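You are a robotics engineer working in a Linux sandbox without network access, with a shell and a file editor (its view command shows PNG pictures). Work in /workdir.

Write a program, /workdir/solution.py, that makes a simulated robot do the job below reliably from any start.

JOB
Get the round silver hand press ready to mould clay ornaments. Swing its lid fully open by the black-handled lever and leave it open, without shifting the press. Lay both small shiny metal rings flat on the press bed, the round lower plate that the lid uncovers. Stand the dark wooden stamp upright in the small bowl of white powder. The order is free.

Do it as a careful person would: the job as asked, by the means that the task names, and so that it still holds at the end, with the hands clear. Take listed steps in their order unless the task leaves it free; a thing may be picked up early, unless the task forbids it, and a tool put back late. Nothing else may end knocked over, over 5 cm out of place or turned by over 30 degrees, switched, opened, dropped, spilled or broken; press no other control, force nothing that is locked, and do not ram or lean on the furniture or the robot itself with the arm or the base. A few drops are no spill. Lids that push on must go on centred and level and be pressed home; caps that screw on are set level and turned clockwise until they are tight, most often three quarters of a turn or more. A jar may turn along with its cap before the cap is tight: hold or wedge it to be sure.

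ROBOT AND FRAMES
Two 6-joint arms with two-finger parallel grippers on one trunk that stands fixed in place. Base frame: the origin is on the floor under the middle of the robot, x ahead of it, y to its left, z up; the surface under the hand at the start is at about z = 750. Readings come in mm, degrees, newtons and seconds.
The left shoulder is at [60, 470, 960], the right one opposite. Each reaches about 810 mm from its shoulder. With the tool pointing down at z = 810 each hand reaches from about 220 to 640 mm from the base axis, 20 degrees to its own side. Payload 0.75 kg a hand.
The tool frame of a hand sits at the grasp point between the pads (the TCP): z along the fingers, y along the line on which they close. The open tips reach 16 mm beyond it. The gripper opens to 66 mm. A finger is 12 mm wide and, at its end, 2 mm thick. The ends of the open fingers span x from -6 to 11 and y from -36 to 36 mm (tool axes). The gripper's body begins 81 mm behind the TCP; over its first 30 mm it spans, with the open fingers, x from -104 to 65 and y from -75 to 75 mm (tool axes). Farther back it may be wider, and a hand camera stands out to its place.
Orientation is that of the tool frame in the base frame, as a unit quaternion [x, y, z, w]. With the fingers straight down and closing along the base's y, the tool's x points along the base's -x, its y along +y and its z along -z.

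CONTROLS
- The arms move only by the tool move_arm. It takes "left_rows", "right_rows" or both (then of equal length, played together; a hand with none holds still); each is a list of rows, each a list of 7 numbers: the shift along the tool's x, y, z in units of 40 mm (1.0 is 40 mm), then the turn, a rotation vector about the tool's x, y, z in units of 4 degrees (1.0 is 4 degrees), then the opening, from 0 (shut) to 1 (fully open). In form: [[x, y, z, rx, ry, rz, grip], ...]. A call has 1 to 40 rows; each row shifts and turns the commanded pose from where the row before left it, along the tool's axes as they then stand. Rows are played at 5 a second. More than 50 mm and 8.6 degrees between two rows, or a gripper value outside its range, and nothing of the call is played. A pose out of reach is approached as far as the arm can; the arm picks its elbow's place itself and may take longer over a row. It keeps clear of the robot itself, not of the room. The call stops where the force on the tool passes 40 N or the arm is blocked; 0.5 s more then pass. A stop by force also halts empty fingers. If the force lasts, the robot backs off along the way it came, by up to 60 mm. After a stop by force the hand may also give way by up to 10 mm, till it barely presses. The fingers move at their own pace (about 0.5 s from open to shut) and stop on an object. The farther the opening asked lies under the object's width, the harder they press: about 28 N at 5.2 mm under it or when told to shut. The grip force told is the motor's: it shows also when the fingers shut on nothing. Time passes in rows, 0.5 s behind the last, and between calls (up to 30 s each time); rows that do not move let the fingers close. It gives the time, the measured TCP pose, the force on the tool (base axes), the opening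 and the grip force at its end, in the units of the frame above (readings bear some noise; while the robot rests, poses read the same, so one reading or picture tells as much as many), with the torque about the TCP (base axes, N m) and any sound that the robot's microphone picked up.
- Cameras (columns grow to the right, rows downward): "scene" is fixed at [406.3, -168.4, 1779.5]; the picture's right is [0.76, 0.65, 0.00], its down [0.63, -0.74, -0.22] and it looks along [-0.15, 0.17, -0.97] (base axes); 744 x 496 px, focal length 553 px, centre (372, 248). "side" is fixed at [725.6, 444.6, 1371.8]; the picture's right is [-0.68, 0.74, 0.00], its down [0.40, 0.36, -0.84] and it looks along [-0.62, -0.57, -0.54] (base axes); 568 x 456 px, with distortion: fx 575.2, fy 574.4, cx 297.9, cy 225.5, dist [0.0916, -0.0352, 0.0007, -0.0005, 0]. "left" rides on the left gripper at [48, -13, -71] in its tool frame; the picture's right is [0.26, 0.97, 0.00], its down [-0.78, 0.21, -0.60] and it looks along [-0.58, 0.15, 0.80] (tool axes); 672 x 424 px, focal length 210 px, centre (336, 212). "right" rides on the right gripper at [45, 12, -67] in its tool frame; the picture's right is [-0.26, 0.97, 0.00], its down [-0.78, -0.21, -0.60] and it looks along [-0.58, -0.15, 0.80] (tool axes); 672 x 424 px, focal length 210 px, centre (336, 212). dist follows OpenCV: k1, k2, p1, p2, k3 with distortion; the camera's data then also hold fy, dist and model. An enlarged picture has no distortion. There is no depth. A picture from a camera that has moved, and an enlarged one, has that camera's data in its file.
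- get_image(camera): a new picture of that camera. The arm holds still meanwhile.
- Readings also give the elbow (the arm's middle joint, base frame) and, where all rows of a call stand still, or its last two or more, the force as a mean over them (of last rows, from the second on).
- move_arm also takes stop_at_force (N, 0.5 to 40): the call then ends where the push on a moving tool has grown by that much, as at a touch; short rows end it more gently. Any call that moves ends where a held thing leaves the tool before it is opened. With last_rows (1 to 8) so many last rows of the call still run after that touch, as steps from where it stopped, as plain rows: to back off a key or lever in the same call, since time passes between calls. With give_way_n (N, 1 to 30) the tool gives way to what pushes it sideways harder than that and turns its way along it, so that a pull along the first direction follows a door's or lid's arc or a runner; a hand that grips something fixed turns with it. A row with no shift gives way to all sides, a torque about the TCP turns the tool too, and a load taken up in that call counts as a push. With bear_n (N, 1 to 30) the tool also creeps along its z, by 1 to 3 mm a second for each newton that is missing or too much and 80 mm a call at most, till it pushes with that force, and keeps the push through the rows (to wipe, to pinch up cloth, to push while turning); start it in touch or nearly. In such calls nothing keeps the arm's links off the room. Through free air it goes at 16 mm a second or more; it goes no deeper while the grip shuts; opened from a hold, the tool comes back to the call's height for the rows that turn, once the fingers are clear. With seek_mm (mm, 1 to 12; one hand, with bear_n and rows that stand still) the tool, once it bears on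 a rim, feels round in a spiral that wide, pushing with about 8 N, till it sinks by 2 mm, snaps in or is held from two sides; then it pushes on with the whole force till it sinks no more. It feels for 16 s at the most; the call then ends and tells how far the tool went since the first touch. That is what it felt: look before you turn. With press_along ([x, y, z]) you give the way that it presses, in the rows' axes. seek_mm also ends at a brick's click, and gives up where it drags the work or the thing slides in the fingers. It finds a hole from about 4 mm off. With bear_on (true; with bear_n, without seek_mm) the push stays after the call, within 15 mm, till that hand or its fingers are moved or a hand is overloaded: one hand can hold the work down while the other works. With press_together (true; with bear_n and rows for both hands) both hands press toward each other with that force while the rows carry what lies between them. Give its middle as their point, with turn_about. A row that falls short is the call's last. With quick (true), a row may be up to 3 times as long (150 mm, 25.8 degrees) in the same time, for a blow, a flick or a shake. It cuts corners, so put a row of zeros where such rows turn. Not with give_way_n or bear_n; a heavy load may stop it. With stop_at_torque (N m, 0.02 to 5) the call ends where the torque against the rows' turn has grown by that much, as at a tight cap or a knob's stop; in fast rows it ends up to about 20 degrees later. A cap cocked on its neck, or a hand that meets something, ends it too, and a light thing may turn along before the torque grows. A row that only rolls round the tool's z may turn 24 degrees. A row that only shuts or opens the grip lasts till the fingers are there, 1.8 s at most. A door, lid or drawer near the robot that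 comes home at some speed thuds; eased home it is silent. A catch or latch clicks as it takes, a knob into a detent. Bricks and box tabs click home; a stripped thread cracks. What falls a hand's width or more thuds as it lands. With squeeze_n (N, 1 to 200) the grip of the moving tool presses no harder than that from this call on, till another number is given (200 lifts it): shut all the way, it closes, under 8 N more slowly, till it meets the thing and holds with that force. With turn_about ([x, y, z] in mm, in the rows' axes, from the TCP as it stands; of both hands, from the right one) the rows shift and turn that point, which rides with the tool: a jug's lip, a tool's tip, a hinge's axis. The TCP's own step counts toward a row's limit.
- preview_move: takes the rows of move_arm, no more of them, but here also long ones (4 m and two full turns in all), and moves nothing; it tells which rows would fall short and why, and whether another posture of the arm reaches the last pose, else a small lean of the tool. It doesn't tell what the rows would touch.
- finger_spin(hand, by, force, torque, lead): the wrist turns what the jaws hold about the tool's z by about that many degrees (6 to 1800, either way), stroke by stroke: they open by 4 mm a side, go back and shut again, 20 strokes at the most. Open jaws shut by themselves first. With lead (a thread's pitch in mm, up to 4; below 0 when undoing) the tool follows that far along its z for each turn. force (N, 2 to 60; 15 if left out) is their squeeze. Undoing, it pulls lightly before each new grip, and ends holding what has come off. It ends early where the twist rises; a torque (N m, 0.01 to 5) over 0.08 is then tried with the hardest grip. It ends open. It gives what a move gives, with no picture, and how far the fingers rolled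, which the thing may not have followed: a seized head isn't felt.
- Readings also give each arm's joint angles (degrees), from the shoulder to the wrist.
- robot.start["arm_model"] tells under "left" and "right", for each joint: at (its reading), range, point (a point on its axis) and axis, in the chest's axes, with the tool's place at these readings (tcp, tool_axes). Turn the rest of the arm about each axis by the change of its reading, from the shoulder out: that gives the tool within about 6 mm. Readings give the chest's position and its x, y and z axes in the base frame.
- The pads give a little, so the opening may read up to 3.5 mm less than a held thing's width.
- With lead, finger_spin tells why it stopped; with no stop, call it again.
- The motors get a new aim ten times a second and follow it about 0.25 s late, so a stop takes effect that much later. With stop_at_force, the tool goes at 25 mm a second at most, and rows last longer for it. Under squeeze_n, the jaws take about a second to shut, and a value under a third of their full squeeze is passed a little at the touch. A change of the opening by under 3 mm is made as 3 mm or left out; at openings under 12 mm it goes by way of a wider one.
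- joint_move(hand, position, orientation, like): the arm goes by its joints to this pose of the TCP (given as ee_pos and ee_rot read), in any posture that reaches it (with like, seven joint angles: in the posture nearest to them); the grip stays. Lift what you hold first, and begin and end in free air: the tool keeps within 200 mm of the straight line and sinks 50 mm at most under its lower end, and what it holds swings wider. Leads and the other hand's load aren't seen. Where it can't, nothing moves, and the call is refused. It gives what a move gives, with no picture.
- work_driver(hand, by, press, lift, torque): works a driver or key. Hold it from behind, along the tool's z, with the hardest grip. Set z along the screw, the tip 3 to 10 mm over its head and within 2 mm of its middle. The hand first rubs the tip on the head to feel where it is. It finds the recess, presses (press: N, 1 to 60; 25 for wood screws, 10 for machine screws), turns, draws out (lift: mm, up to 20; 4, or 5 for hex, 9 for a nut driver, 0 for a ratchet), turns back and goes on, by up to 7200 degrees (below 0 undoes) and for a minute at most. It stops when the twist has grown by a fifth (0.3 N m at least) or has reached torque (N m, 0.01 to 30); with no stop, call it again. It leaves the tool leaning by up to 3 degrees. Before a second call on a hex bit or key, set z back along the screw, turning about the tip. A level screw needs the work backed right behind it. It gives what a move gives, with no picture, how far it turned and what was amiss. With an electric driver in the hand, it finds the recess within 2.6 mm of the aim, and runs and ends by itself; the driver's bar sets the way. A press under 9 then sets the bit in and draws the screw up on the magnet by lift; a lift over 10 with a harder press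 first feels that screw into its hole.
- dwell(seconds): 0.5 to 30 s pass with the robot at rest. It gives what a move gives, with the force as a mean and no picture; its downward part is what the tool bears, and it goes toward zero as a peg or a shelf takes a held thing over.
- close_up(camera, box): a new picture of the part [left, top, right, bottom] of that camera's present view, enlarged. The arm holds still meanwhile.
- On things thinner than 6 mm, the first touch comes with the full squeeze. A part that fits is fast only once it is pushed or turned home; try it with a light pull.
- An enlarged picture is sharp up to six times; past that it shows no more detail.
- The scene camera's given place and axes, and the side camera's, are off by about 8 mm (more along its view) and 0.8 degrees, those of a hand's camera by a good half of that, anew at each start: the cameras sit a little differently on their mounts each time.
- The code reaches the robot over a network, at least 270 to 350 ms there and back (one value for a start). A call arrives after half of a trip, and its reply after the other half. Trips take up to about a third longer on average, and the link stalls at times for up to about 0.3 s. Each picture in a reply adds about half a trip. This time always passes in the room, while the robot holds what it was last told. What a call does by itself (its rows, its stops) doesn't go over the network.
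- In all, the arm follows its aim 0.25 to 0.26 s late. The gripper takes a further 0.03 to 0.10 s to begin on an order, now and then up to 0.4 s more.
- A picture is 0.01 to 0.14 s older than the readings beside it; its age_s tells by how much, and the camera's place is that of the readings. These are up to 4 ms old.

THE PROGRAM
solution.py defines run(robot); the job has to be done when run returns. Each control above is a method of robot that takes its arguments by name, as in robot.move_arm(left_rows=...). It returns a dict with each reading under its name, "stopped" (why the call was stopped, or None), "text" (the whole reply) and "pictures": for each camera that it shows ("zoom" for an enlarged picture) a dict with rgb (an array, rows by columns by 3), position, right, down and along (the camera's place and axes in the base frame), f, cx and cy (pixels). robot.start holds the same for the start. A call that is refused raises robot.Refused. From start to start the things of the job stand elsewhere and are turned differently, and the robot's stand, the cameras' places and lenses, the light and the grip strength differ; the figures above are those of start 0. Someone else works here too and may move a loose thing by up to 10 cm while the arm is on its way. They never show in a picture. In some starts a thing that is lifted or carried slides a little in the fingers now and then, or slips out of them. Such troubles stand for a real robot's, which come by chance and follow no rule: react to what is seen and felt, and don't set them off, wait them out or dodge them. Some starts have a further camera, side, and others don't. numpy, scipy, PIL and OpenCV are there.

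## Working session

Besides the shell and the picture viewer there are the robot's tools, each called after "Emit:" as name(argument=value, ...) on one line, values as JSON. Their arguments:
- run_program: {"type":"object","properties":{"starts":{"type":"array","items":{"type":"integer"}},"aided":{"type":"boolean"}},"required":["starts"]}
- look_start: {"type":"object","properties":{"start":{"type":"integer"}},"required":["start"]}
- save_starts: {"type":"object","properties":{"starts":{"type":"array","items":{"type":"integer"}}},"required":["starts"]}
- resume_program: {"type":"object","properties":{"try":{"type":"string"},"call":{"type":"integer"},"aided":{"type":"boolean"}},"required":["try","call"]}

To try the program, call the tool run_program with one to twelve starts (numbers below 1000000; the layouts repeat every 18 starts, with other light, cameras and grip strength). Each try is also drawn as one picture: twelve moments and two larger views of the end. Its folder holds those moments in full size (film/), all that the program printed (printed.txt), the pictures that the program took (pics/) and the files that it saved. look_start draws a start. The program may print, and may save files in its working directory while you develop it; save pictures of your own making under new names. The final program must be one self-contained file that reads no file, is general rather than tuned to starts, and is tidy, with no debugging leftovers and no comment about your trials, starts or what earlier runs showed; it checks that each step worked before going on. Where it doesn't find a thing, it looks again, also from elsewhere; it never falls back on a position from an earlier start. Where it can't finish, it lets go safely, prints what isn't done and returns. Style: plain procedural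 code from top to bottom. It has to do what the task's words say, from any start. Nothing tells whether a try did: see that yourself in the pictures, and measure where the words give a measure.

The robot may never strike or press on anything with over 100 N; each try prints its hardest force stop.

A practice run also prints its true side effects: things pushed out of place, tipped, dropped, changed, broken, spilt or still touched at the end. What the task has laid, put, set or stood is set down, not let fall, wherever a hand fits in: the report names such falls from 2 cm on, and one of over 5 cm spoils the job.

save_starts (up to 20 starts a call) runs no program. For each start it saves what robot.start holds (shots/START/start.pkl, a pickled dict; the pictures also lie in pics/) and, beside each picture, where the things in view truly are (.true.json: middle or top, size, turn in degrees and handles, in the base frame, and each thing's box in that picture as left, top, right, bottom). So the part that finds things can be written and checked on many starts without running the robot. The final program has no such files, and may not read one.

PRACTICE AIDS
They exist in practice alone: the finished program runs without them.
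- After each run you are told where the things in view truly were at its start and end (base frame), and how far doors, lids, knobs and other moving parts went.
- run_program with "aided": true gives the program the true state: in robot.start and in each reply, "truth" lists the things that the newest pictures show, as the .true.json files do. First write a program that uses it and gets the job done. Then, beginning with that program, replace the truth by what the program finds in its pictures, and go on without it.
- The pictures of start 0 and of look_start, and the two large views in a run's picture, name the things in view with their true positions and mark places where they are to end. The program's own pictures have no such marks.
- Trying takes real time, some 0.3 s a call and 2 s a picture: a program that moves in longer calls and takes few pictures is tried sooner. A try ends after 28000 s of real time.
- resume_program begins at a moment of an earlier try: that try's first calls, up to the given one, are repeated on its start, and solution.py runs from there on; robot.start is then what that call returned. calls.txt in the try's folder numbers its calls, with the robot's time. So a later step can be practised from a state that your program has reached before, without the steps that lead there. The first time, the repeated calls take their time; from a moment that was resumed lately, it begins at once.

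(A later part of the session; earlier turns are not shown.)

```bash
cd /workdir && ls && wc -l solution.py && python -c "import ast;ast.parse(open('solution.py').read())" && sed -n 1,330p solution.py
```

```text
dev
pics
runs
shots
solution.py
start0
1038 solution.py
"""Get the hand press ready: lid open, stamp in the powder, both rings on the bed.

Each arm first calibrates its joint offsets and camera mount from its own pictures. Then the table is surveyed,
the next open step is done, and the table is surveyed again, until the pictures show the whole job done. Things
are found by scoring simple shape models in the hand cameras' pictures. Lengths are in mm, angles in degrees.
The pose of a thing is [x, y, z, rotation vector], taken at the middle of its foot (the lid: of its hinge).
"""
import itertools

import cv2
import numpy as np
from scipy import ndimage as ndi
from scipy.spatial.distance import cdist
from scipy.spatial.transform import Rotation as Rot

STEPS = ("lid", "large ring", "small ring", "stamp")
X, Y, Z = np.eye(3)
TABLE, BED, POWDER = 750.0, 771.0, 762.0  # heights that things stand on
AREA = ((195, -540), (580, 300))  # the part of the table that is searched
HINGE = np.array([0.0, 95.0, 34.0])  # on the press
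HANDLE = np.array([0.0, -216.0, 26.5])  # on the lid
LID_STOP = 105.0
RED, BLACK = 3, 4  # layers of the cue maps

# The front edge of the robot's base slab.
SLAB = np.array([[x, y, z] for x, z in ((175, 790), (175, 820), (145, 820)) for y in range(-620, 620, 10)], float)
JOINTS = [0, 1, 3, 4, 5, 6]  # the six of an arm's seven readings that move
FRICTION = np.array([0.17, 0.55, 0.45, 0.25, 0.3, 0.2])  # how far each joint trails its aim
EASY_POSTURE = np.array([50.0, 30, 80, 0, 50, 0])
OPEN = 66.0
FAST, SLOW, CREEP = 40.0, 14.0, 7.0  # mm a row
AMPLE = 10.0  # the margin of reach and room at which a plan is good enough

# Hand poses as x, y, z, heading, tilt.
PARK = {"left": (290, 380, 1060, -30, 0), "right": (330, -500, 1060, 0, 0)}
LEFT_TOUR = [(270, 200, 950, 0, 0), (400, 260, 930, -95, 10), (380, 60, 950, -60, 10), (380, 150, 930, 45, 15),
             (255, 30, 950, -10, 5), (310, 20, 910, -25, 28)]
SURVEY = [(270, -330, 950, 0, 0), (400, -280, 930, 95, 10), (260, -150, 950, 0, 0), (380, -60, 950, 60, 10),
          (255, 30, 940, 20, 10)]
SECOND_LOOK = [(290, -80, 880, 35, 10), (380, -150, 930, -45, 15), (300, -260, 900, -10, 28)]

# Ways to hold the handle: the hand, and its heading and tilt with the lid shut and with the lid open.
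HOLDS = [("right", (0, 56), (50, 82)), ("right", (20, 56), (50, 82)), ("right", (-20, 56), (50, 82)),
         ("left", (-30, 53), (-15, 62)), ("left", (-38, 53), (-15, 62))]

# Of each loose thing: height and width of the place to grip, radius of the foot, lean when it lies on its side.
LOOSE = {"stamp": (36, 22.8, 17, 101), "large ring": (14, 56, 28, 90), "small ring": (14, 42, 21, 90)}
# The score from which a thing counts as seen.
SURE = {"press": 0.4, "handle": 0.5, "bowl": 0.52, "stamp": 0.42, "large ring": 0.35, "small ring": 0.35}


class Trouble(Exception):
    """A step went wrong in a way that calls for a new look."""


# ---------------------------------------------------------------- geometry

def rot(v):
    return cv2.Rodrigues(np.radians(np.asarray(v, float)))[0]


def turn_of(R):
    return Rot.from_matrix(R).as_rotvec(degrees=True)


def length(v):
    return np.linalg.norm(v, axis=-1)


def unit(v):
    return v / np.maximum(length(v), 1e-9)[..., None]


def frame(heading, tilt):
    """Tool axes with the fingers down, leaning by tilt toward the heading."""
    return rot(heading * Z) @ rot(-tilt * Y) @ np.diag([-1.0, 1.0, -1.0])


def placed(points, pose):
    return pose[:3] + points @ rot(pose[3:]).T


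def lid_pose(press, angle):
    return np.r_[placed(HINGE, press), turn_of(rot(press[3:]) @ rot(-angle * X))]


def circle(radius, height, n=32, y=0.0):
    """Points on a level circle, each with its tangent."""
    a = np.linspace(0, 2 * np.pi, n, endpoint=False)
    e = np.stack([np.cos(a), np.sin(a), 0 * a], 1)
    return np.stack([radius * e + [0, y, height], np.cross(Z, e)], 1)


def stretch(a, b, n):
    """Points on a straight edge, each with its tangent."""
    return np.stack([np.linspace(a, b, n), np.tile(unit(np.subtract(b, a)), (n, 1))], 1)


def ribs(radius, height, n):
    """Points on the wall of a cylinder, each with the direction of the streaks that shiny metal shows there."""
    return np.stack([circle(radius, height, n)[:, 0], np.tile(Z, (n, 1))], 1)


def flanks(*profile):
    """Points on the outline of a round thing as seen along y, from the (radius, height) corners of its profile."""
    return np.vstack([stretch([side * r0, 0, z0], [side * r1, 0, z1], 2 + round(np.hypot(r1 - r0, z1 - z0) / 3))[1:-1]
                      for side in (-1, 1) for (r0, z0), (r1, z1) in zip(profile, profile[1:])])


def shape(edges, bulk=(), colour=None, skin=()):
    """Edges to be seen, points that the hand must miss, and points that show the thing's colour."""
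    edges = np.vstack(edges)
    return {"edges": edges.astype(np.float32), "bulk": np.vstack([edges, *bulk])[:, 0], "colour": colour,
            "skin": np.array(skin, np.float32)}


SHAPES = {
    "small ring": shape([circle(20, 25, 28), circle(20.5, 0, 16), ribs(21, 12.5, 14)]),
    "large ring": shape([circle(27, 25, 28), circle(27.5, 0, 16), ribs(28, 12.5, 14)]),
    "stamp": shape([circle(17, 2, 20), circle(17, 10.8, 20)[10:], circle(8.2, 47, 12),
                    flanks((17, 2), (17, 11), (7, 17), (11.5, 38), (8, 47))],
                   [circle(17, 0, 12), circle(11.5, 38, 12)],
                   RED, np.vstack([circle(r, z, 7)[:, 0] for r, z in ((13, 8), (8, 13), (5, 25), (8, 39))])),
    "bowl": shape([circle(52.5, 37)], [circle(50, 20)]),
    "disc": shape([circle(81.4, 34, 40)]),
    "press": shape([circle(81.4, 20, 48), *[stretch([x, -92, 15], [x, -155, 15], 8) for x in (-14, 14)]]),
    "lid": shape([circle(81.4, 0, 48, -95)],
                 [circle(55, 2, 24, -95), circle(25, 6, 12, -95), circle(26, 10, 12),
                  stretch([0, 0, 25], [0, -280, 32], 28)],
                 BLACK, [[9 * np.cos(a), y, 27 + 9 * np.sin(a)]
                         for y in (-208, -230, -251, -272) for a in np.arange(8) * np.pi / 4]),
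    "handle": shape([stretch([3 * s, -208, 26 + 8.5 * s], [3 * s, -272, 27 + 8.5 * s], 12) for s in (-1, 1)], (), BLACK,
                    [[0, y, z] for y in range(-270, -205, 10) for z in (22, 27, 32)]),
}


def clutter(things, *without):
    """Points on the robot's base slab and on the things."""
    return np.vstack([SLAB] + [placed(SHAPES[name]["bulk"], things[name]) for name in things if name not in without])


def floor_at(things, spots):
    """Height of what a thing would stand on at these spots."""
    height = np.full(spots.shape[:-1], TABLE)
    for name, radius, level in (("press", 81, BED), ("bowl", 40, POWDER)):
        if name in things:
            height[length(spots[..., :2] - things[name][:2]) < radius] = level
    return height


# ---------------------------------------------------------------- arms

def forward(arm, q):
    """Tool position, tool axes and Jacobian at joint angles q."""
    M, t, axes, points = np.eye(3), np.zeros(3), [], []
    for axis, point, angle in zip(arm["axis"], arm["point"], q - arm["at"]):
        axes.append(M @ axis)
        points.append(M @ point + t)
        R = rot(axis * angle)
        M, t = M @ R, t + M @ (point - R @ point)
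    p = M @ arm["tcp"] + t
    return p, M @ arm["axes"], np.hstack([np.radians(np.cross(axes, p - np.array(points))), axes]).T


def inverse(arm, p, R, q):
    q = np.array(q, float)
    for _ in range(30):
        p0, R0, J = forward(arm, q)
        e = np.r_[p - p0, turn_of(R @ R0.T)]
        if abs(e).max() < 0.01:
            return q
        d = np.linalg.solve(J.T @ J + 1e-4 * np.eye(6), J.T @ e)
        q += d / max(1, abs(d).max() / 20)
    return None


def solve(arm, poses, q):
    """Joint readings, going on from q, at which the tool truly takes these poses; None if one is out of reach."""
    path, offset = [], arm["fix"][:6]
    low, high = np.minimum(arm["range"][:, 0] + 2, q - 1), np.maximum(arm["range"][:, 1] - 2, q + 1)
    for p, R in poses:
        q = inverse(arm, p, R, q + offset)
        if q is None or (q - offset < low).any() or (q - offset > high).any():
            return None
        q = q - offset
        path.append(q)


def clearance(poses, opening, points):
    """Least distance between the gripper, at these poses, and these points."""
    g = opening / 2
    boxes = [([-25, -75, -111], [25, 75, -81]), ([-104, -30, -125], [0, 30, -81]), ([25, -35, -111], [65, 35, -68]),
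             ([-40, -40, -230], [40, 40, -111])]
    for x0, x1, thick, z0, z1 in ((-7, 9, 5, 8, 17), (-11, 11, 10, -3, 8), (-15, 13, 15, -14, -3),
                                  (-22, 17, 23, -30, -14), (-30, 24, 36, -81, -30)):
        boxes += [([x0, g, z0], [x1, g + thick, z1]), ([x0, -g - thick, z0], [x1, -g, z1])]
    low, high = np.swapaxes(boxes, 0, 1)
    local = np.vstack([(points - p) @ R for p, R in poses])
    local = local[length(local + 90 * Z) < 190, None]
    return length(local - np.clip(local, low, high)).min(initial=99)


def comfort(arm, poses):
    """How far these poses keep the arm from its joint limits, a straight elbow or wrist, and its own base."""
    path = solve(arm, poses, EASY_POSTURE)
    if path is None:
        return -99.0
    low, high = arm["range"].T
    return min(2 * (np.minimum(path - low, high - path).min() - 3), (path[:, 2].min() - 48) / 1.4,
               (path[:, 4].min() - 4) / 1.5, clearance([forward(arm, q)[:2] for q in path], OPEN, SLAB))


def first_good(options, merit, enough=AMPLE):
    """Merit and option: the first one that is good enough, else the best."""
    best = (-np.inf, None)
    for option in options:
        best = max(best, (merit(option), option), key=lambda pair: pair[0])
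        if best[0] >= enough:
            break
    return best


def take_readings(arm, reply):
    hand = arm["hand"]
    q = np.array(reply[hand + "_joint angles"])[JOINTS]
    exact = inverse(arm, np.array(reply[hand + "_ee_pos"]), Rot.from_quat(reply[hand + "_ee_rot"]).as_matrix(), q)
    arm["q"], arm["opening"] = q if exact is None else exact, reply[hand + "_opening"]


def make_arm(start, hand):
    model, picture = start["arm_model"][hand], start["pictures"][hand]
    origin, C = np.array(start["chest position"]), np.array(start["chest axes"]).T
    p, R = np.array(start[hand + "_ee_pos"]), Rot.from_quat(start[hand + "_ee_rot"]).as_matrix()
    look_axes = R.T @ np.array([picture["right"], picture["down"], picture["along"]]).T
    arm = {"hand": hand, "axis": unit(np.array(model["axis"])[JOINTS] @ C.T),
           "point": np.array(model["point"])[JOINTS] @ C.T + origin, "at": np.array(model["at"])[JOINTS],
           "range": np.array(model["range"])[JOINTS], "tcp": C @ model["tcp"] + origin,
           "axes": Rot.from_matrix(C @ np.array(model["tool_axes"]).T).as_matrix(),
           "lens": R.T @ (picture["position"] - p), "look": Rot.from_matrix(look_axes).as_matrix(),
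           "fix": np.zeros(12), "way": np.zeros(6), "bias": np.zeros(6), "grip": OPEN}
    take_readings(arm, start)
    arm["aim"] = arm["q"]
    return arm


def tool(arm):
    """Where the tool truly is."""
    return forward(arm, arm["q"] + arm["fix"][:6])[:2]


def lag(arm, q):
    """How far each joint trails its aim in its present direction; the shoulder trails most when it lifts."""
    friction = FRICTION.copy()
    if arm["way"][1] < 0:
        friction[1] = max(friction[1], 0.27 * abs(forward(arm, q)[2][2, 1]) - 0.7)
    return friction * arm["way"]


def follow(robot, arm, poses, learn=0.6):
    """Take the tool through these poses, one a row, aiming ahead by the joints' lag."""
    path, (low, high) = solve(arm, poses, arm["q"]), arm["range"].T
    if path is None:
        raise Trouble("the %s arm cannot reach that far" % arm["hand"])
    rows, passed, aim = [], arm["q"].copy(), arm["aim"]
    for q in path:
        moving = abs(q - passed) > 0.1
        arm["way"][moving], passed[moving] = np.sign(q - passed)[moving], q[moving]
        p0, R0, _ = forward(arm, aim)
        aim = np.clip(q + lag(arm, q) + arm["bias"], low + 2, high - 2.2)
        p1, R1, _ = forward(arm, aim)
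        n = int(max(length(p1 - p0) / 49, length(turn_of(R0.T @ R1)) / 8.5)) + 1
        turn = turn_of(R0.T @ R1) / n
        rows += [[*((R0 @ rot(k * turn)).T @ (p1 - p0) / n / 40), *(turn / 4), arm["grip"] / OPEN] for k in range(n)]
    for part in np.array_split(rows, (len(rows) + 39) // 40):
        order = {arm["hand"] + "_rows": part.tolist()}
        verdict = robot.preview_move(**order)["text"]
        if "fall short" in verdict:
            raise Trouble(verdict)
        reply = robot.move_arm(**order)
        take_readings(arm, reply)
        arm["aim"] = arm["q"]
        if reply["stopped"]:
            arm["way"], arm["bias"] = np.zeros(6), np.zeros(6)
            raise Trouble(reply["stopped"])
    arm["aim"], arm["bias"] = aim, np.clip(arm["bias"] + learn * np.clip(path[-1] - arm["q"], -1, 1), -1.5, 1.5)


def eased(n):
    """Shares of a way from rest to rest, in rows no longer than 1 / n of it where one call allows that."""
    n = int(np.clip(np.ceil(n * np.pi / 2), 2, 34))
    return (1 - np.cos(np.pi * np.arange(1, n + 1) / n)) / 2


def line(arm, p, R, pace, bulge=(0, 0, 0)):
    """Poses from the tool's present one to this one, at up to pace mm a row."""
    p0, R0 = tool(arm)
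    turn = turn_of(R0.T @ R)
    steps = eased(max((length(p - p0) + 2 * length(bulge)) / pace, length(turn) / min(7.5, pace / 3)))
    return [(p0 + t * (p - p0) + np.sin(np.pi * t) * np.array(bulge), R0 @ rot(t * turn)) for t in steps]


def sweep(arm, p, R, pace):
    """Poses to this one on which all joints turn evenly, which also unwinds the wrist."""
    goal = solve(arm, [(p, R)], EASY_POSTURE)
    if goal is None:
        return line(arm, p, R, pace)
    turns = goal[0] - arm["q"]
    steps = eased(max(length(p - tool(arm)[0]), 4 * abs(turns).max()) / pace)
    return [forward(arm, arm["q"] + arm["fix"][:6] + t * turns)[:2] for t in steps]


def move(robot, arm, p, R, pace, within=np.inf):
    """Go straight to a pose and trim until the tool is within that distance; returns what is left."""
    for _ in range(4):
        follow(robot, arm, line(arm, p, R, pace))
        miss, pace = length(tool(arm)[0] - p), CREEP
        if miss < within or miss > 12:
            break
    return miss


def travel(robot, arm, things, p, R, load=None):
    """Go to a pose, or over it, around and over the things. A load (name, pose in the tool) is kept low."""
    margin, pace = (12, SLOW) if load else (25, FAST)
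    points = clutter(things, load and load[0])

    def room(p, R):
        gap = clearance([(p, R)], arm["opening"], points)
        if load:
```

Emit:
run_program(starts=[1008,1009,1010,1011,1012,1013,1014,1015,1016,1017,1018,1019])

```text
start 1008: the program did not end by itself; ended at 68 s after 46 calls; force stops 0; side effects: none; picture: runs/016_start1008/film.png
truly, at the start (base frame, mm): press lid middle [410.0, 28.0, 786.0], turned to -0.0 degrees (shut 0.0, open 105.0); small ring form middle [256.0, 101.0, 762.0], turned -167.0 degrees; press bed top [410.0, 40.0, 771.0], turned 0.0 degrees; middle ring form middle [254.0, -59.0, 762.0], turned -120.0 degrees; flower clay stamp middle [233.0, -192.0, 773.0], turned 11.0 degrees; chalk bowl top [317.0, -297.0, 754.0], turned 106.0 degrees; hand press middle [410.0, 12.0, 771.0], turned 0.0 degrees; chalk powder bowl middle [317.0, -297.0, 768.0], turned 106.0 degrees
truly, at the end (base frame, mm): press lid middle [410.0, 28.0, 786.0], turned to -0.0 degrees (shut 0.0, open 105.0); small ring form middle [256.0, 101.0, 762.0], turned -167.0 degrees; press bed top [410.0, 40.0, 771.0], turned 0.0 degrees; middle ring form middle [254.0, -59.0, 762.0], turned -120.0 degrees; flower clay stamp middle [233.0, -192.0, 773.0], turned 11.0 degrees; chalk bowl top [317.0, -297.0, 754.0], turned 106.0 degrees; chalk powder bowl middle [317.0, -297.0, 768.0], turned 106.0 degrees; right table drawer middle [420.0, -460.0, 646.0], slid to 0.0 (shut 0.0, open 320.0); hand press middle [410.0, 12.0, 771.0], turned 0.0 degrees; newspaper sheet middle [625.0, -195.0, 750.0], its own corners [[482.0, -42.0, 750.0], [499.0, -362.0, 751.0], [768.0, -348.0, 750.0], [751.0, -28.0, 751.0]], 100%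 lying open; wheel head middle [630.0, -475.0, 815.0], turned to 0.0 degrees (shut 0.0, open 360.0); banding wheel middle [630.0, -475.0, 773.0], turned -90.0 degrees; small steel bowl middle [618.0, 448.0, 768.0], turned -90.0 degrees
truly, parts that move: press lid turns from 0 (shut) to 105 (open) degrees: -0 at the start, -0 to -0 on the way, -0 at the end; wheel head turns from 0 (shut) to 360 (open) degrees: 0 at the start, 0 to 0 on the way, 0 at the end; right table drawer slides from 0 (shut) to 320 (open) mm: 0 at the start, 0 to 0 on the way, 0 at the end; left table drawer slides from 0 (shut) to 320 (open) mm: 0 at the start, 0 to 0 on the way, 0 at the end; socket switch turns from -8 (shut) to 8 (open) degrees: 8 at the start, 8 to 8 on the way, 8 at the end

start 1009: the program ran to its end; ended at 440 s after 240 calls; force stops 0; side effects: none; picture: runs/016_start1009/film.png
truly, at the start (base frame, mm): press lid middle [410.0, 78.0, 786.0], turned to -0.0 degrees (shut 0.0, open 105.0); small ring form middle [230.0, 14.0, 762.0], turned -178.0 degrees; press bed top [410.0, 90.0, 771.0], turned 0.0 degrees; middle ring form middle [244.0, 100.0, 762.0], turned -130.0 degrees; flower clay stamp middle [410.0, -162.0, 773.0], turned 71.0 degrees; chalk bowl top [419.0, -257.0, 754.0], turned 84.0 degrees; hand press middle [410.0, 62.0, 771.0], turned 0.0 degrees; chalk powder bowl middle [419.0, -257.0, 768.0], turned 84.0 degrees
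truly, at the end (base frame, mm): press lid middle [409.0, 214.0, 887.0], turned to 105.0 degrees (shut 0.0, open 105.0); small ring form middle [373.0, 91.0, 783.0], turned -54.0 degrees; press bed top [411.0, 89.0, 771.0], turned 1.0 degrees; middle ring form middle [436.0, 91.0, 783.0], turned -32.0 degrees; flower clay stamp middle [418.0, -257.0, 786.0], turned 40.0 degrees; chalk bowl top [419.0, -257.0, 754.0], turned 84.0 degrees; chalk powder bowl middle [419.0, -257.0, 768.0], turned 84.0 degrees; wheel head middle [630.0, -425.0, 815.0], turned to 0.0 degrees (shut 0.0, open 360.0); banding wheel middle [630.0, -425.0, 773.0], turned -90.0 degrees; hand press middle [411.0, 61.0, 771.0], turned 1.0 degrees
truly, parts that move: press lid turns from 0 (shut) to 105 (open) degrees: -0 at the start, -0 to 105 on the way, 105 at the end; wheel head turns from 0 (shut) to 360 (open) degrees: 0 at the start, 0 to 0 on the way, 0 at the end; right table drawer slides from 0 (shut) to 320 (open) mm: 0 at the start, 0 to 0 on the way, 0 at the end; left table drawer slides from 0 (shut) to 320 (open) mm: 0 at the start, 0 to 0 on the way, 0 at the end; socket switch turns from -8 (shut) to 8 (open) degrees: 8 at the start, 8 to 8 on the way, 8 at the end
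The press is ready.

start 1010: the program ran to its end; ended at 467 s after 250 calls; force stops 0; side effects: none; picture: runs/016_start1010/film.png
truly, at the start (base frame, mm): press lid middle [410.0, 78.0, 786.0], turned to -0.0 degrees (shut 0.0, open 105.0); small ring form middle [242.0, 56.0, 762.0], turned -17.0 degrees; press bed top [410.0, 90.0, 771.0], turned 0.0 degrees; middle ring form middle [252.0, -26.0, 762.0], turned -104.0 degrees; flower clay stamp middle [323.0, -180.0, 773.0], turned -33.0 degrees; chalk bowl top [316.0, -291.0, 754.0], turned 47.0 degrees; hand press middle [410.0, 62.0, 771.0], turned 0.0 degrees; chalk powder bowl middle [316.0, -291.0, 768.0], turned 47.0 degrees
truly, at the end (base frame, mm): press lid middle [409.0, 215.0, 887.0], turned to 105.0 degrees (shut 0.0, open 105.0); small ring form middle [370.0, 89.0, 783.0], turned 104.0 degrees; press bed top [411.0, 90.0, 771.0], turned 0.0 degrees; middle ring form middle [435.0, 88.0, 783.0], turned -21.0 degrees; flower clay stamp middle [314.0, -290.0, 786.0], turned -46.0 degrees; chalk bowl top [316.0, -291.0, 754.0], turned 47.0 degrees; socket switch middle [300.0, 733.0, 1022.0], turned to 8.0 degrees (shut -8.0, open 8.0); chalk powder bowl middle [316.0, -291.0, 768.0], turned 47.0 degrees; string lights lead middle [378.0, 735.0, 1170.0]; wheel head middle [630.0, -425.0, 815.0], turned to 0.0 degrees (shut 0.0, open 360.0); banding wheel middle [630.0, -425.0, 773.0], turned -90.0 degrees; hand press middle [411.0, 62.0, 771.0], turned 0.0 degrees
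truly, parts that move: press lid turns from 0 (shut) to 105 (open) degrees: -0 at the start, -0 to 105 on the way, 105 at the end; wheel head turns from 0 (shut) to 360 (open) degrees: 0 at the start, 0 to 0 on the way, 0 at the end; right table drawer slides from 0 (shut) to 320 (open) mm: 0 at the start, 0 to 0 on the way, 0 at the end; left table drawer slides from 0 (shut) to 320 (open) mm: 0 at the start, 0 to 0 on the way, 0 at the end; socket switch turns from -8 (shut) to 8 (open) degrees: 8 at the start, 8 to 8 on the way, 8 at the end
The press is ready.

start 1011: the program ran to its end; ended at 431 s after 236 calls; force stops 0; side effects: none; picture: runs/016_start1011/film.png
truly, at the start (base frame, mm): press lid middle [460.0, -22.0, 786.0], turned to -0.0 degrees (shut 0.0, open 105.0); small ring form middle [305.0, 2.0, 762.0], turned -110.0 degrees; press bed top [460.0, -10.0, 771.0], turned 0.0 degrees; middle ring form middle [318.0, -125.0, 762.0], turned -6.0 degrees; flower clay stamp middle [289.0, -231.0, 773.0], turned 66.0 degrees; chalk bowl top [395.0, -379.0, 754.0], turned 74.0 degrees; hand press middle [460.0, -38.0, 771.0], turned 0.0 degrees; chalk powder bowl middle [395.0, -379.0, 768.0], turned 74.0 degrees
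truly, at the end (base frame, mm): press lid middle [459.0, 115.0, 887.0], turned to 105.0 degrees (shut 0.0, open 105.0); small ring form middle [419.0, -11.0, 783.0], turned -170.0 degrees; press bed top [461.0, -10.0, 771.0], turned 1.0 degrees; middle ring form middle [478.0, -30.0, 783.0], turned 29.0 degrees; flower clay stamp middle [392.0, -377.0, 786.0], turned 35.0 degrees; chalk bowl top [395.0, -379.0, 754.0], turned 74.0 degrees; chalk powder bowl middle [395.0, -379.0, 768.0], turned 74.0 degrees; wheel head middle [680.0, -525.0, 815.0], turned to 0.0 degrees (shut 0.0, open 360.0)
truly, parts that move: press lid turns from 0 (shut) to 105 (open) degrees: -0 at the start, -0 to 105 on the way, 105 at the end; wheel head turns from 0 (shut) to 360 (open) degrees: 0 at the start, 0 to 0 on the way, 0 at the end; right table drawer slides from 0 (shut) to 320 (open) mm: 0 at the start, 0 to 0 on the way, 0 at the end; left table drawer slides from 0 (shut) to 320 (open) mm: 0 at the start, 0 to 0 on the way, 0 at the end; socket switch turns from -8 (shut) to 8 (open) degrees: 8 at the start, 8 to 8 on the way, 8 at the end
The press is ready.

start 1012: the program ran to its end; ended at 454 s after 250 calls; force stops 0; side effects: none; picture: runs/016_start1012/film.png
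truly, at the start (base frame, mm): press lid middle [410.0, 28.0, 786.0], turned to -0.0 degrees (shut 0.0, open 105.0); small ring form middle [264.0, 23.0, 762.0], turned 50.0 degrees; press bed top [410.0, 40.0, 771.0], turned 0.0 degrees; middle ring form middle [254.0, -95.0, 762.0], turned -19.0 degrees; flower clay stamp middle [406.0, -209.0, 773.0], turned 111.0 degrees; chalk bowl top [381.0, -382.0, 754.0], turned 163.0 degrees; hand press middle [410.0, 12.0, 771.0], turned 0.0 degrees; chalk powder bowl middle [381.0, -382.0, 768.0], turned 163.0 degrees
truly, at the end (base frame, mm): press lid middle [409.0, 164.0, 887.0], turned to 105.0 degrees (shut 0.0, open 105.0); small ring form middle [385.0, 61.0, 783.0], turned 38.0 degrees; press bed top [411.0, 39.0, 771.0], turned 1.0 degrees; middle ring form middle [426.0, 17.0, 783.0], turned -69.0 degrees; flower clay stamp middle [375.0, -377.0, 785.0], turned 90.0 degrees; chalk bowl top [381.0, -382.0, 754.0], turned 163.0 degrees; string lights plug middle [300.0, 685.0, 1110.0], turned 0.0 degrees; socket switch middle [300.0, 683.0, 1022.0], turned to 8.0 degrees (shut -8.0, open 8.0); chalk powder bowl middle [381.0, -382.0, 768.0], turned 163.0 degrees; string lights lead middle [378.0, 685.0, 1170.0]; wheel head middle [630.0, -475.0, 815.0], turned to 0.0 degrees (shut 0.0, open 360.0); banding wheel middle [630.0, -475.0, 773.0], turned -90.0 degrees
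truly, parts that move: press lid turns from 0 (shut) to 105 (open) degrees: -0 at the start, -0 to 105 on the way, 105 at the end; wheel head turns from 0 (shut) to 360 (open) degrees: 0 at the start, 0 to 0 on the way, 0 at the end; left table drawer slides from 0 (shut) to 320 (open) mm: 0 at the start, 0 to 0 on the way, 0 at the end; socket switch turns from -8 (shut) to 8 (open) degrees: 8 at the start, 8 to 8 on the way, 8 at the end; right table drawer slides from 0 (shut) to 320 (open) mm: 0 at the start, 0 to 0 on the way, 0 at the end
The press is ready.

start 1013: the program ran to its end; ended at 434 s after 240 calls; force stops 0; side effects: none; picture: runs/016_start1013/film.png
truly, at the start (base frame, mm): press lid middle [410.0, -22.0, 786.0], turned to -0.0 degrees (shut 0.0, open 105.0); small ring form middle [236.0, 92.0, 762.0], turned -172.0 degrees; press bed top [410.0, -10.0, 771.0], turned 0.0 degrees; middle ring form middle [262.0, -83.0, 762.0], turned -156.0 degrees; flower clay stamp middle [265.0, -317.0, 773.0], turned -154.0 degrees; chalk bowl top [385.0, -392.0, 754.0], turned -88.0 degrees; string lights lead middle [378.0, 635.0, 1170.0]; socket switch middle [300.0, 633.0, 1022.0], turned to 8.0 degrees (shut -8.0, open 8.0); chalk powder bowl middle [385.0, -392.0, 768.0], turned -88.0 degrees; small steel bowl middle [618.0, 398.0, 768.0], turned -90.0 degrees; hand press middle [410.0, -38.0, 771.0], turned 0.0 degrees; tall vase middle [759.0, 538.0, 963.0], turned -90.0 degrees
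truly, at the end (base frame, mm): press lid middle [409.0, 114.0, 887.0], turned to 105.0 degrees (shut 0.0, open 105.0); small ring form middle [383.0, 20.0, 783.0], turned 158.0 degrees; press bed top [412.0, -11.0, 771.0], turned 2.0 degrees; middle ring form middle [427.0, -29.0, 783.0], turned -170.0 degrees; flower clay stamp middle [381.0, -393.0, 786.0], turned -135.0 degrees; chalk bowl top [385.0, -392.0, 754.0], turned -88.0 degrees; string lights plug middle [300.0, 635.0, 1110.0], turned 0.0 degrees; socket switch middle [300.0, 633.0, 1022.0], turned to 8.0 degrees (shut -8.0, open 8.0); string lights lead middle [378.0, 635.0, 1170.0]; chalk powder bowl middle [385.0, -392.0, 768.0], turned -88.0 degrees; wheel head middle [630.0, -525.0, 815.0], turned to 0.0 degrees (shut 0.0, open 360.0); banding wheel middle [630.0, -525.0, 773.0], turned -90.0 degrees; small steel bowl middle [618.0, 398.0, 768.0], turned -90.0 degrees
truly, parts that move: press lid turns from 0 (shut) to 105 (open) degrees: -0 at the start, -0 to 105 on the way, 105 at the end; socket switch turns from -8 (shut) to 8 (open) degrees: 8 at the start, 8 to 8 on the way, 8 at the end; wheel head turns from 0 (shut) to 360 (open) degrees: 0 at the start, 0 to 0 on the way, 0 at the end; left table drawer slides from 0 (shut) to 320 (open) mm: 0 at the start, 0 to 0 on the way, 0 at the end; right table drawer slides from 0 (shut) to 320 (open) mm: 0 at the start, 0 to 0 on the way, 0 at the end
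The press is ready.

start 1014: the program ran to its end; ended at 466 s after 262 calls; force stops 0; side effects: none; picture: runs/016_start1014/film.png
truly, at the start (base frame, mm): press lid middle [460.0, 28.0, 786.0], turned to -0.0 degrees (shut 0.0, open 105.0); small ring form middle [295.0, 38.0, 762.0], turned -106.0 degrees; press bed top [460.0, 40.0, 771.0], turned 0.0 degrees; middle ring form middle [331.0, -182.0, 762.0], turned -20.0 degrees; flower clay stamp middle [425.0, -249.0, 773.0], turned 94.0 degrees; chalk bowl top [385.0, -362.0, 754.0], turned -11.0 degrees; hand press middle [460.0, 12.0, 771.0], turned 0.0 degrees; chalk powder bowl middle [385.0, -362.0, 768.0], turned -11.0 degrees
truly, at the end (base frame, mm): press lid middle [459.0, 165.0, 887.0], turned to 105.0 degrees (shut 0.0, open 105.0); small ring form middle [430.0, 65.0, 783.0], turned -92.0 degrees; press bed top [461.0, 40.0, 771.0], turned 1.0 degrees; middle ring form middle [476.0, 19.0, 783.0], turned 26.0 degrees; flower clay stamp middle [382.0, -361.0, 786.0], turned 81.0 degrees; chalk bowl top [385.0, -362.0, 754.0], turned -11.0 degrees; string lights plug middle [350.0, 685.0, 1110.0], turned 0.0 degrees; socket switch middle [350.0, 683.0, 1022.0], turned to 8.0 degrees (shut -8.0, open 8.0); chalk powder bowl middle [385.0, -362.0, 768.0], turned -11.0 degrees; wheel head middle [680.0, -475.0, 815.0], turned to 0.0 degrees (shut 0.0, open 360.0)
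truly, parts that move: press lid turns from 0 (shut) to 105 (open) degrees: -0 at the start, -0 to 105 on the way, 105 at the end; wheel head turns from 0 (shut) to 360 (open) degrees: 0 at the start, 0 to 0 on the way, 0 at the end; right table drawer slides from 0 (shut) to 320 (open) mm: 0 at the start, 0 to 0 on the way, 0 at the end; left table drawer slides from 0 (shut) to 320 (open) mm: 0 at the start, 0 to 0 on the way, 0 at the end; socket switch turns from -8 (shut) to 8 (open) degrees: 8 at the start, 8 to 8 on the way, 8 at the end
The press is ready.

start 1015: the program ran to its end; ended at 423 s after 224 calls; force stops 0; side effects: none; picture: runs/016_start1015/film.png
truly, at the start (base frame, mm): press lid middle [410.0, -22.0, 786.0], turned to -0.0 degrees (shut 0.0, open 105.0); small ring form middle [286.0, -70.0, 762.0], turned -172.0 degrees; press bed top [410.0, -10.0, 771.0], turned 0.0 degrees; middle ring form middle [241.0, -163.0, 762.0], turned 128.0 degrees; flower clay stamp middle [332.0, -210.0, 773.0], turned -81.0 degrees; chalk bowl top [379.0, -338.0, 754.0], turned 52.0 degrees; string lights lead middle [378.0, 635.0, 1170.0]; socket switch middle [300.0, 633.0, 1022.0], turned to 8.0 degrees (shut -8.0, open 8.0); yellow flower bunch middle [759.0, 521.0, 1105.0], turned -90.0 degrees; chalk powder bowl middle [379.0, -338.0, 768.0], turned 52.0 degrees; small steel bowl middle [618.0, 398.0, 768.0], turned -90.0 degrees; tall vase middle [759.0, 538.0, 963.0], turned -90.0 degrees; hand press middle [410.0, -38.0, 771.0], turned 0.0 degrees
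truly, at the end (base frame, mm): press lid middle [410.0, 115.0, 887.0], turned to 105.0 degrees (shut 0.0, open 105.0); small ring form middle [370.0, -14.0, 783.0], turned 133.0 degrees; press bed top [410.0, -10.0, 771.0], turned 0.0 degrees; middle ring form middle [433.0, -14.0, 783.0], turned 39.0 degrees; flower clay stamp middle [375.0, -337.0, 786.0], turned -103.0 degrees; chalk bowl top [379.0, -338.0, 754.0], turned 52.0 degrees; chalk powder bowl middle [379.0, -338.0, 768.0], turned 52.0 degrees; wheel head middle [630.0, -525.0, 815.0], turned to 0.0 degrees (shut 0.0, open 360.0); banding wheel middle [630.0, -525.0, 773.0], turned -90.0 degrees; small steel bowl middle [618.0, 398.0, 768.0], turned -90.0 degrees
truly, parts that move: press lid turns from 0 (shut) to 105 (open) degrees: -0 at the start, -0 to 105 on the way, 105 at the end; socket switch turns from -8 (shut) to 8 (open) degrees: 8 at the start, 8 to 8 on the way, 8 at the end; wheel head turns from 0 (shut) to 360 (open) degrees: 0 at the start, 0 to 0 on the way, 0 at the end; left table drawer slides from 0 (shut) to 320 (open) mm: 0 at the start, 0 to 0 on the way, 0 at the end
The press is ready.

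start 1016: the program did not end by itself; ended at 170 s after 93 calls; force stops 0; side effects: none; picture: runs/016_start1016/film.png
truly, at the start (base frame, mm): press lid middle [410.0, 78.0, 786.0], turned to -0.0 degrees (shut 0.0, open 105.0); small ring form middle [256.0, 145.0, 762.0], turned 150.0 degrees; press bed top [410.0, 90.0, 771.0], turned 0.0 degrees; middle ring form middle [276.0, -62.0, 762.0], turned -92.0 degrees; flower clay stamp middle [282.0, -199.0, 773.0], turned -30.0 degrees; chalk bowl top [416.0, -300.0, 754.0], turned -91.0 degrees; hand press middle [410.0, 62.0, 771.0], turned 0.0 degrees; chalk powder bowl middle [416.0, -300.0, 768.0], turned -91.0 degrees
truly, at the end (base frame, mm): press lid middle [409.0, 215.0, 887.0], turned to 105.0 degrees (shut 0.0, open 105.0); small ring form middle [256.0, 145.0, 762.0], turned 150.0 degrees; press bed top [411.0, 90.0, 771.0], turned 1.0 degrees; middle ring form middle [276.0, -62.0, 762.0], turned -92.0 degrees; flower clay stamp middle [282.0, -199.0, 773.0], turned -30.0 degrees; chalk bowl top [416.0, -300.0, 754.0], turned -91.0 degrees; hand press middle [411.0, 62.0, 771.0], turned 1.0 degrees; chalk powder bowl middle [416.0, -300.0, 768.0], turned -91.0 degrees; left table drawer middle [420.0, 290.0, 646.0], slid to 0.0 (shut 0.0, open 320.0)
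truly, parts that move: press lid turns from 0 (shut) to 105 (open) degrees: -0 at the start, -0 to 105 on the way, 105 at the end; wheel head turns from 0 (shut) to 360 (open) degrees: 0 at the start, 0 to 0 on the way, 0 at the end; left table drawer slides from 0 (shut) to 320 (open) mm: 0 at the start, 0 to 0 on the way, 0 at the end; socket switch turns from -8 (shut) to 8 (open) degrees: 8 at the start, 8 to 8 on the way, 8 at the end; right table drawer slides from 0 (shut) to 320 (open) mm: 0 at the start, 0 to 0 on the way, 0 at the end

start 1017: the program ran to its end; ended at 478 s after 264 calls; force stops 0; side effects: none; picture: runs/016_start1017/film.png
truly, at the start (base frame, mm): press lid middle [410.0, -22.0, 786.0], turned to -0.0 degrees (shut 0.0, open 105.0); small ring form middle [275.0, -82.0, 762.0], turned -3.0 degrees; press bed top [410.0, -10.0, 771.0], turned 0.0 degrees; middle ring form middle [236.0, -178.0, 762.0], turned -153.0 degrees; flower clay stamp middle [321.0, -226.0, 773.0], turned -112.0 degrees; chalk bowl top [301.0, -371.0, 754.0], turned 54.0 degrees; string lights lead middle [378.0, 635.0, 1170.0]; string lights plug middle [300.0, 635.0, 1110.0], turned 0.0 degrees; socket switch middle [300.0, 633.0, 1022.0], turned to 8.0 degrees (shut -8.0, open 8.0); chalk powder bowl middle [301.0, -371.0, 768.0], turned 54.0 degrees; small steel bowl middle [618.0, 398.0, 768.0], turned -90.0 degrees; tall vase middle [759.0, 538.0, 963.0], turned -90.0 degrees
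truly, at the end (base frame, mm): press lid middle [410.0, 115.0, 887.0], turned to 105.0 degrees (shut 0.0, open 105.0); small ring form middle [367.0, -12.0, 783.0], turned -58.0 degrees; press bed top [411.0, -10.0, 771.0], turned 0.0 degrees; middle ring form middle [426.0, -31.0, 783.0], turned -159.0 degrees; flower clay stamp middle [298.0, -368.0, 786.0], turned -157.0 degrees; chalk bowl top [301.0, -371.0, 754.0], turned 54.0 degrees; string lights plug middle [300.0, 635.0, 1110.0], turned 0.0 degrees; socket switch middle [300.0, 633.0, 1022.0], turned to 8.0 degrees (shut -8.0, open 8.0); string lights lead middle [378.0, 635.0, 1170.0]; chalk powder bowl middle [301.0, -371.0, 768.0], turned 54.0 degrees; wheel head middle [630.0, -525.0, 815.0], turned to 0.0 degrees (shut 0.0, open 360.0); banding wheel middle [630.0, -525.0, 773.0], turned -90.0 degrees; small steel bowl middle [618.0, 398.0, 768.0], turned -90.0 degrees
truly, parts that move: press lid turns from 0 (shut) to 105 (open) degrees: -0 at the start, -0 to 105 on the way, 105 at the end; socket switch turns from -8 (shut) to 8 (open) degrees: 8 at the start, 8 to 8 on the way, 8 at the end; wheel head turns from 0 (shut) to 360 (open) degrees: 0 at the start, 0 to 0 on the way, 0 at the end; left table drawer slides from 0 (shut) to 320 (open) mm: 0 at the start, 0 to 0 on the way, 0 at the end
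large ring: the large ring is no longer where it was
The press is ready.

start 1018: the program ran to its end; ended at 500 s after 263 calls; force stops 0; side effects: none; picture: runs/016_start1018/film.png
truly, at the start (base frame, mm): press lid middle [460.0, 78.0, 786.0], turned to -0.0 degrees (shut 0.0, open 105.0); small ring form middle [281.0, 44.0, 762.0], turned -138.0 degrees; press bed top [460.0, 90.0, 771.0], turned 0.0 degrees; middle ring form middle [309.0, -145.0, 762.0], turned -86.0 degrees; flower clay stamp middle [280.0, -55.0, 773.0], turned 152.0 degrees; chalk bowl top [435.0, -333.0, 754.0], turned -43.0 degrees; hand press middle [460.0, 62.0, 771.0], turned 0.0 degrees; chalk powder bowl middle [435.0, -333.0, 768.0], turned -43.0 degrees
truly, at the end (base frame, mm): press lid middle [459.0, 215.0, 887.0], turned to 105.0 degrees (shut 0.0, open 105.0); small ring form middle [422.0, 90.0, 783.0], turned -106.0 degrees; press bed top [461.0, 90.0, 771.0], turned 1.0 degrees; middle ring form middle [487.0, 62.0, 783.0], turned -108.0 degrees; flower clay stamp middle [432.0, -329.0, 786.0], turned 110.0 degrees; chalk bowl top [435.0, -333.0, 754.0], turned -43.0 degrees; chalk powder bowl middle [435.0, -333.0, 768.0], turned -43.0 degrees; wheel head middle [680.0, -425.0, 815.0], turned to 0.0 degrees (shut 0.0, open 360.0); hand press middle [461.0, 62.0, 771.0], turned 1.0 degrees
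truly, parts that move: press lid turns from 0 (shut) to 105 (open) degrees: -0 at the start, -0 to 105 on the way, 105 at the end; wheel head turns from 0 (shut) to 360 (open) degrees: 0 at the start, 0 to 0 on the way, 0 at the end; right table drawer slides from 0 (shut) to 320 (open) mm: 0 at the start, 0 to 0 on the way, 0 at the end; left table drawer slides from 0 (shut) to 320 (open) mm: 0 at the start, 0 to 0 on the way, 0 at the end; socket switch turns from -8 (shut) to 8 (open) degrees: 8 at the start, 8 to 8 on the way, 8 at the end
small ring: the small ring is no longer where it was
The press is ready.

start 1019: the program ran to its end; ended at 447 s after 238 calls; force stops 0; side effects: none; picture: runs/016_start1019/film.png
truly, at the start (base frame, mm): press lid middle [410.0, 28.0, 786.0], turned to -0.0 degrees (shut 0.0, open 105.0); small ring form middle [232.0, 10.0, 762.0], turned 80.0 degrees; press bed top [410.0, 40.0, 771.0], turned 0.0 degrees; middle ring form middle [275.0, -93.0, 762.0], turned -159.0 degrees; flower clay stamp middle [324.0, -233.0, 773.0], turned 133.0 degrees; chalk bowl top [381.0, -344.0, 754.0], turned 29.0 degrees; string lights lead middle [378.0, 685.0, 1170.0]; string lights plug middle [300.0, 685.0, 1110.0], turned 0.0 degrees; socket switch middle [300.0, 683.0, 1022.0], turned to 8.0 degrees (shut -8.0, open 8.0); yellow flower bunch middle [759.0, 571.0, 1105.0], turned -90.0 degrees; small steel bowl middle [618.0, 448.0, 768.0], turned -90.0 degrees; hand press middle [410.0, 12.0, 771.0], turned 0.0 degrees; chalk powder bowl middle [381.0, -344.0, 768.0], turned 29.0 degrees; tall vase middle [759.0, 588.0, 963.0], turned -90.0 degrees
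truly, at the end (base frame, mm): press lid middle [409.0, 164.0, 887.0], turned to 105.0 degrees (shut 0.0, open 105.0); small ring form middle [367.0, 39.0, 783.0], turned -64.0 degrees; press bed top [411.0, 39.0, 771.0], turned 1.0 degrees; middle ring form middle [427.0, 18.0, 783.0], turned 158.0 degrees; flower clay stamp middle [374.0, -342.0, 786.0], turned 114.0 degrees; chalk bowl top [381.0, -344.0, 754.0], turned 29.0 degrees; string lights plug middle [300.0, 685.0, 1110.0], turned 0.0 degrees; socket switch middle [300.0, 683.0, 1022.0], turned to 8.0 degrees (shut -8.0, open 8.0); string lights lead middle [378.0, 685.0, 1170.0]; chalk powder bowl middle [381.0, -344.0, 768.0], turned 29.0 degrees; wheel head middle [630.0, -475.0, 815.0], turned to 0.0 degrees (shut 0.0, open 360.0); banding wheel middle [630.0, -475.0, 773.0], turned -90.0 degrees; small steel bowl middle [618.0, 448.0, 768.0], turned -90.0 degrees
truly, parts that move: press lid turns from 0 (shut) to 105 (open) degrees: -0 at the start, -0 to 105 on the way, 105 at the end; socket switch turns from -8 (shut) to 8 (open) degrees: 8 at the start, 8 to 8 on the way, 8 at the end; wheel head turns from 0 (shut) to 360 (open) degrees: 0 at the start, 0 to 0 on the way, 0 at the end; right table drawer slides from 0 (shut) to 320 (open) mm: 0 at the start, 0 to 0 on the way, 0 at the end; left table drawer slides from 0 (shut) to 320 (open) mm: 0 at the start, 0 to 0 on the way, 0 at the end
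The press is ready.
```

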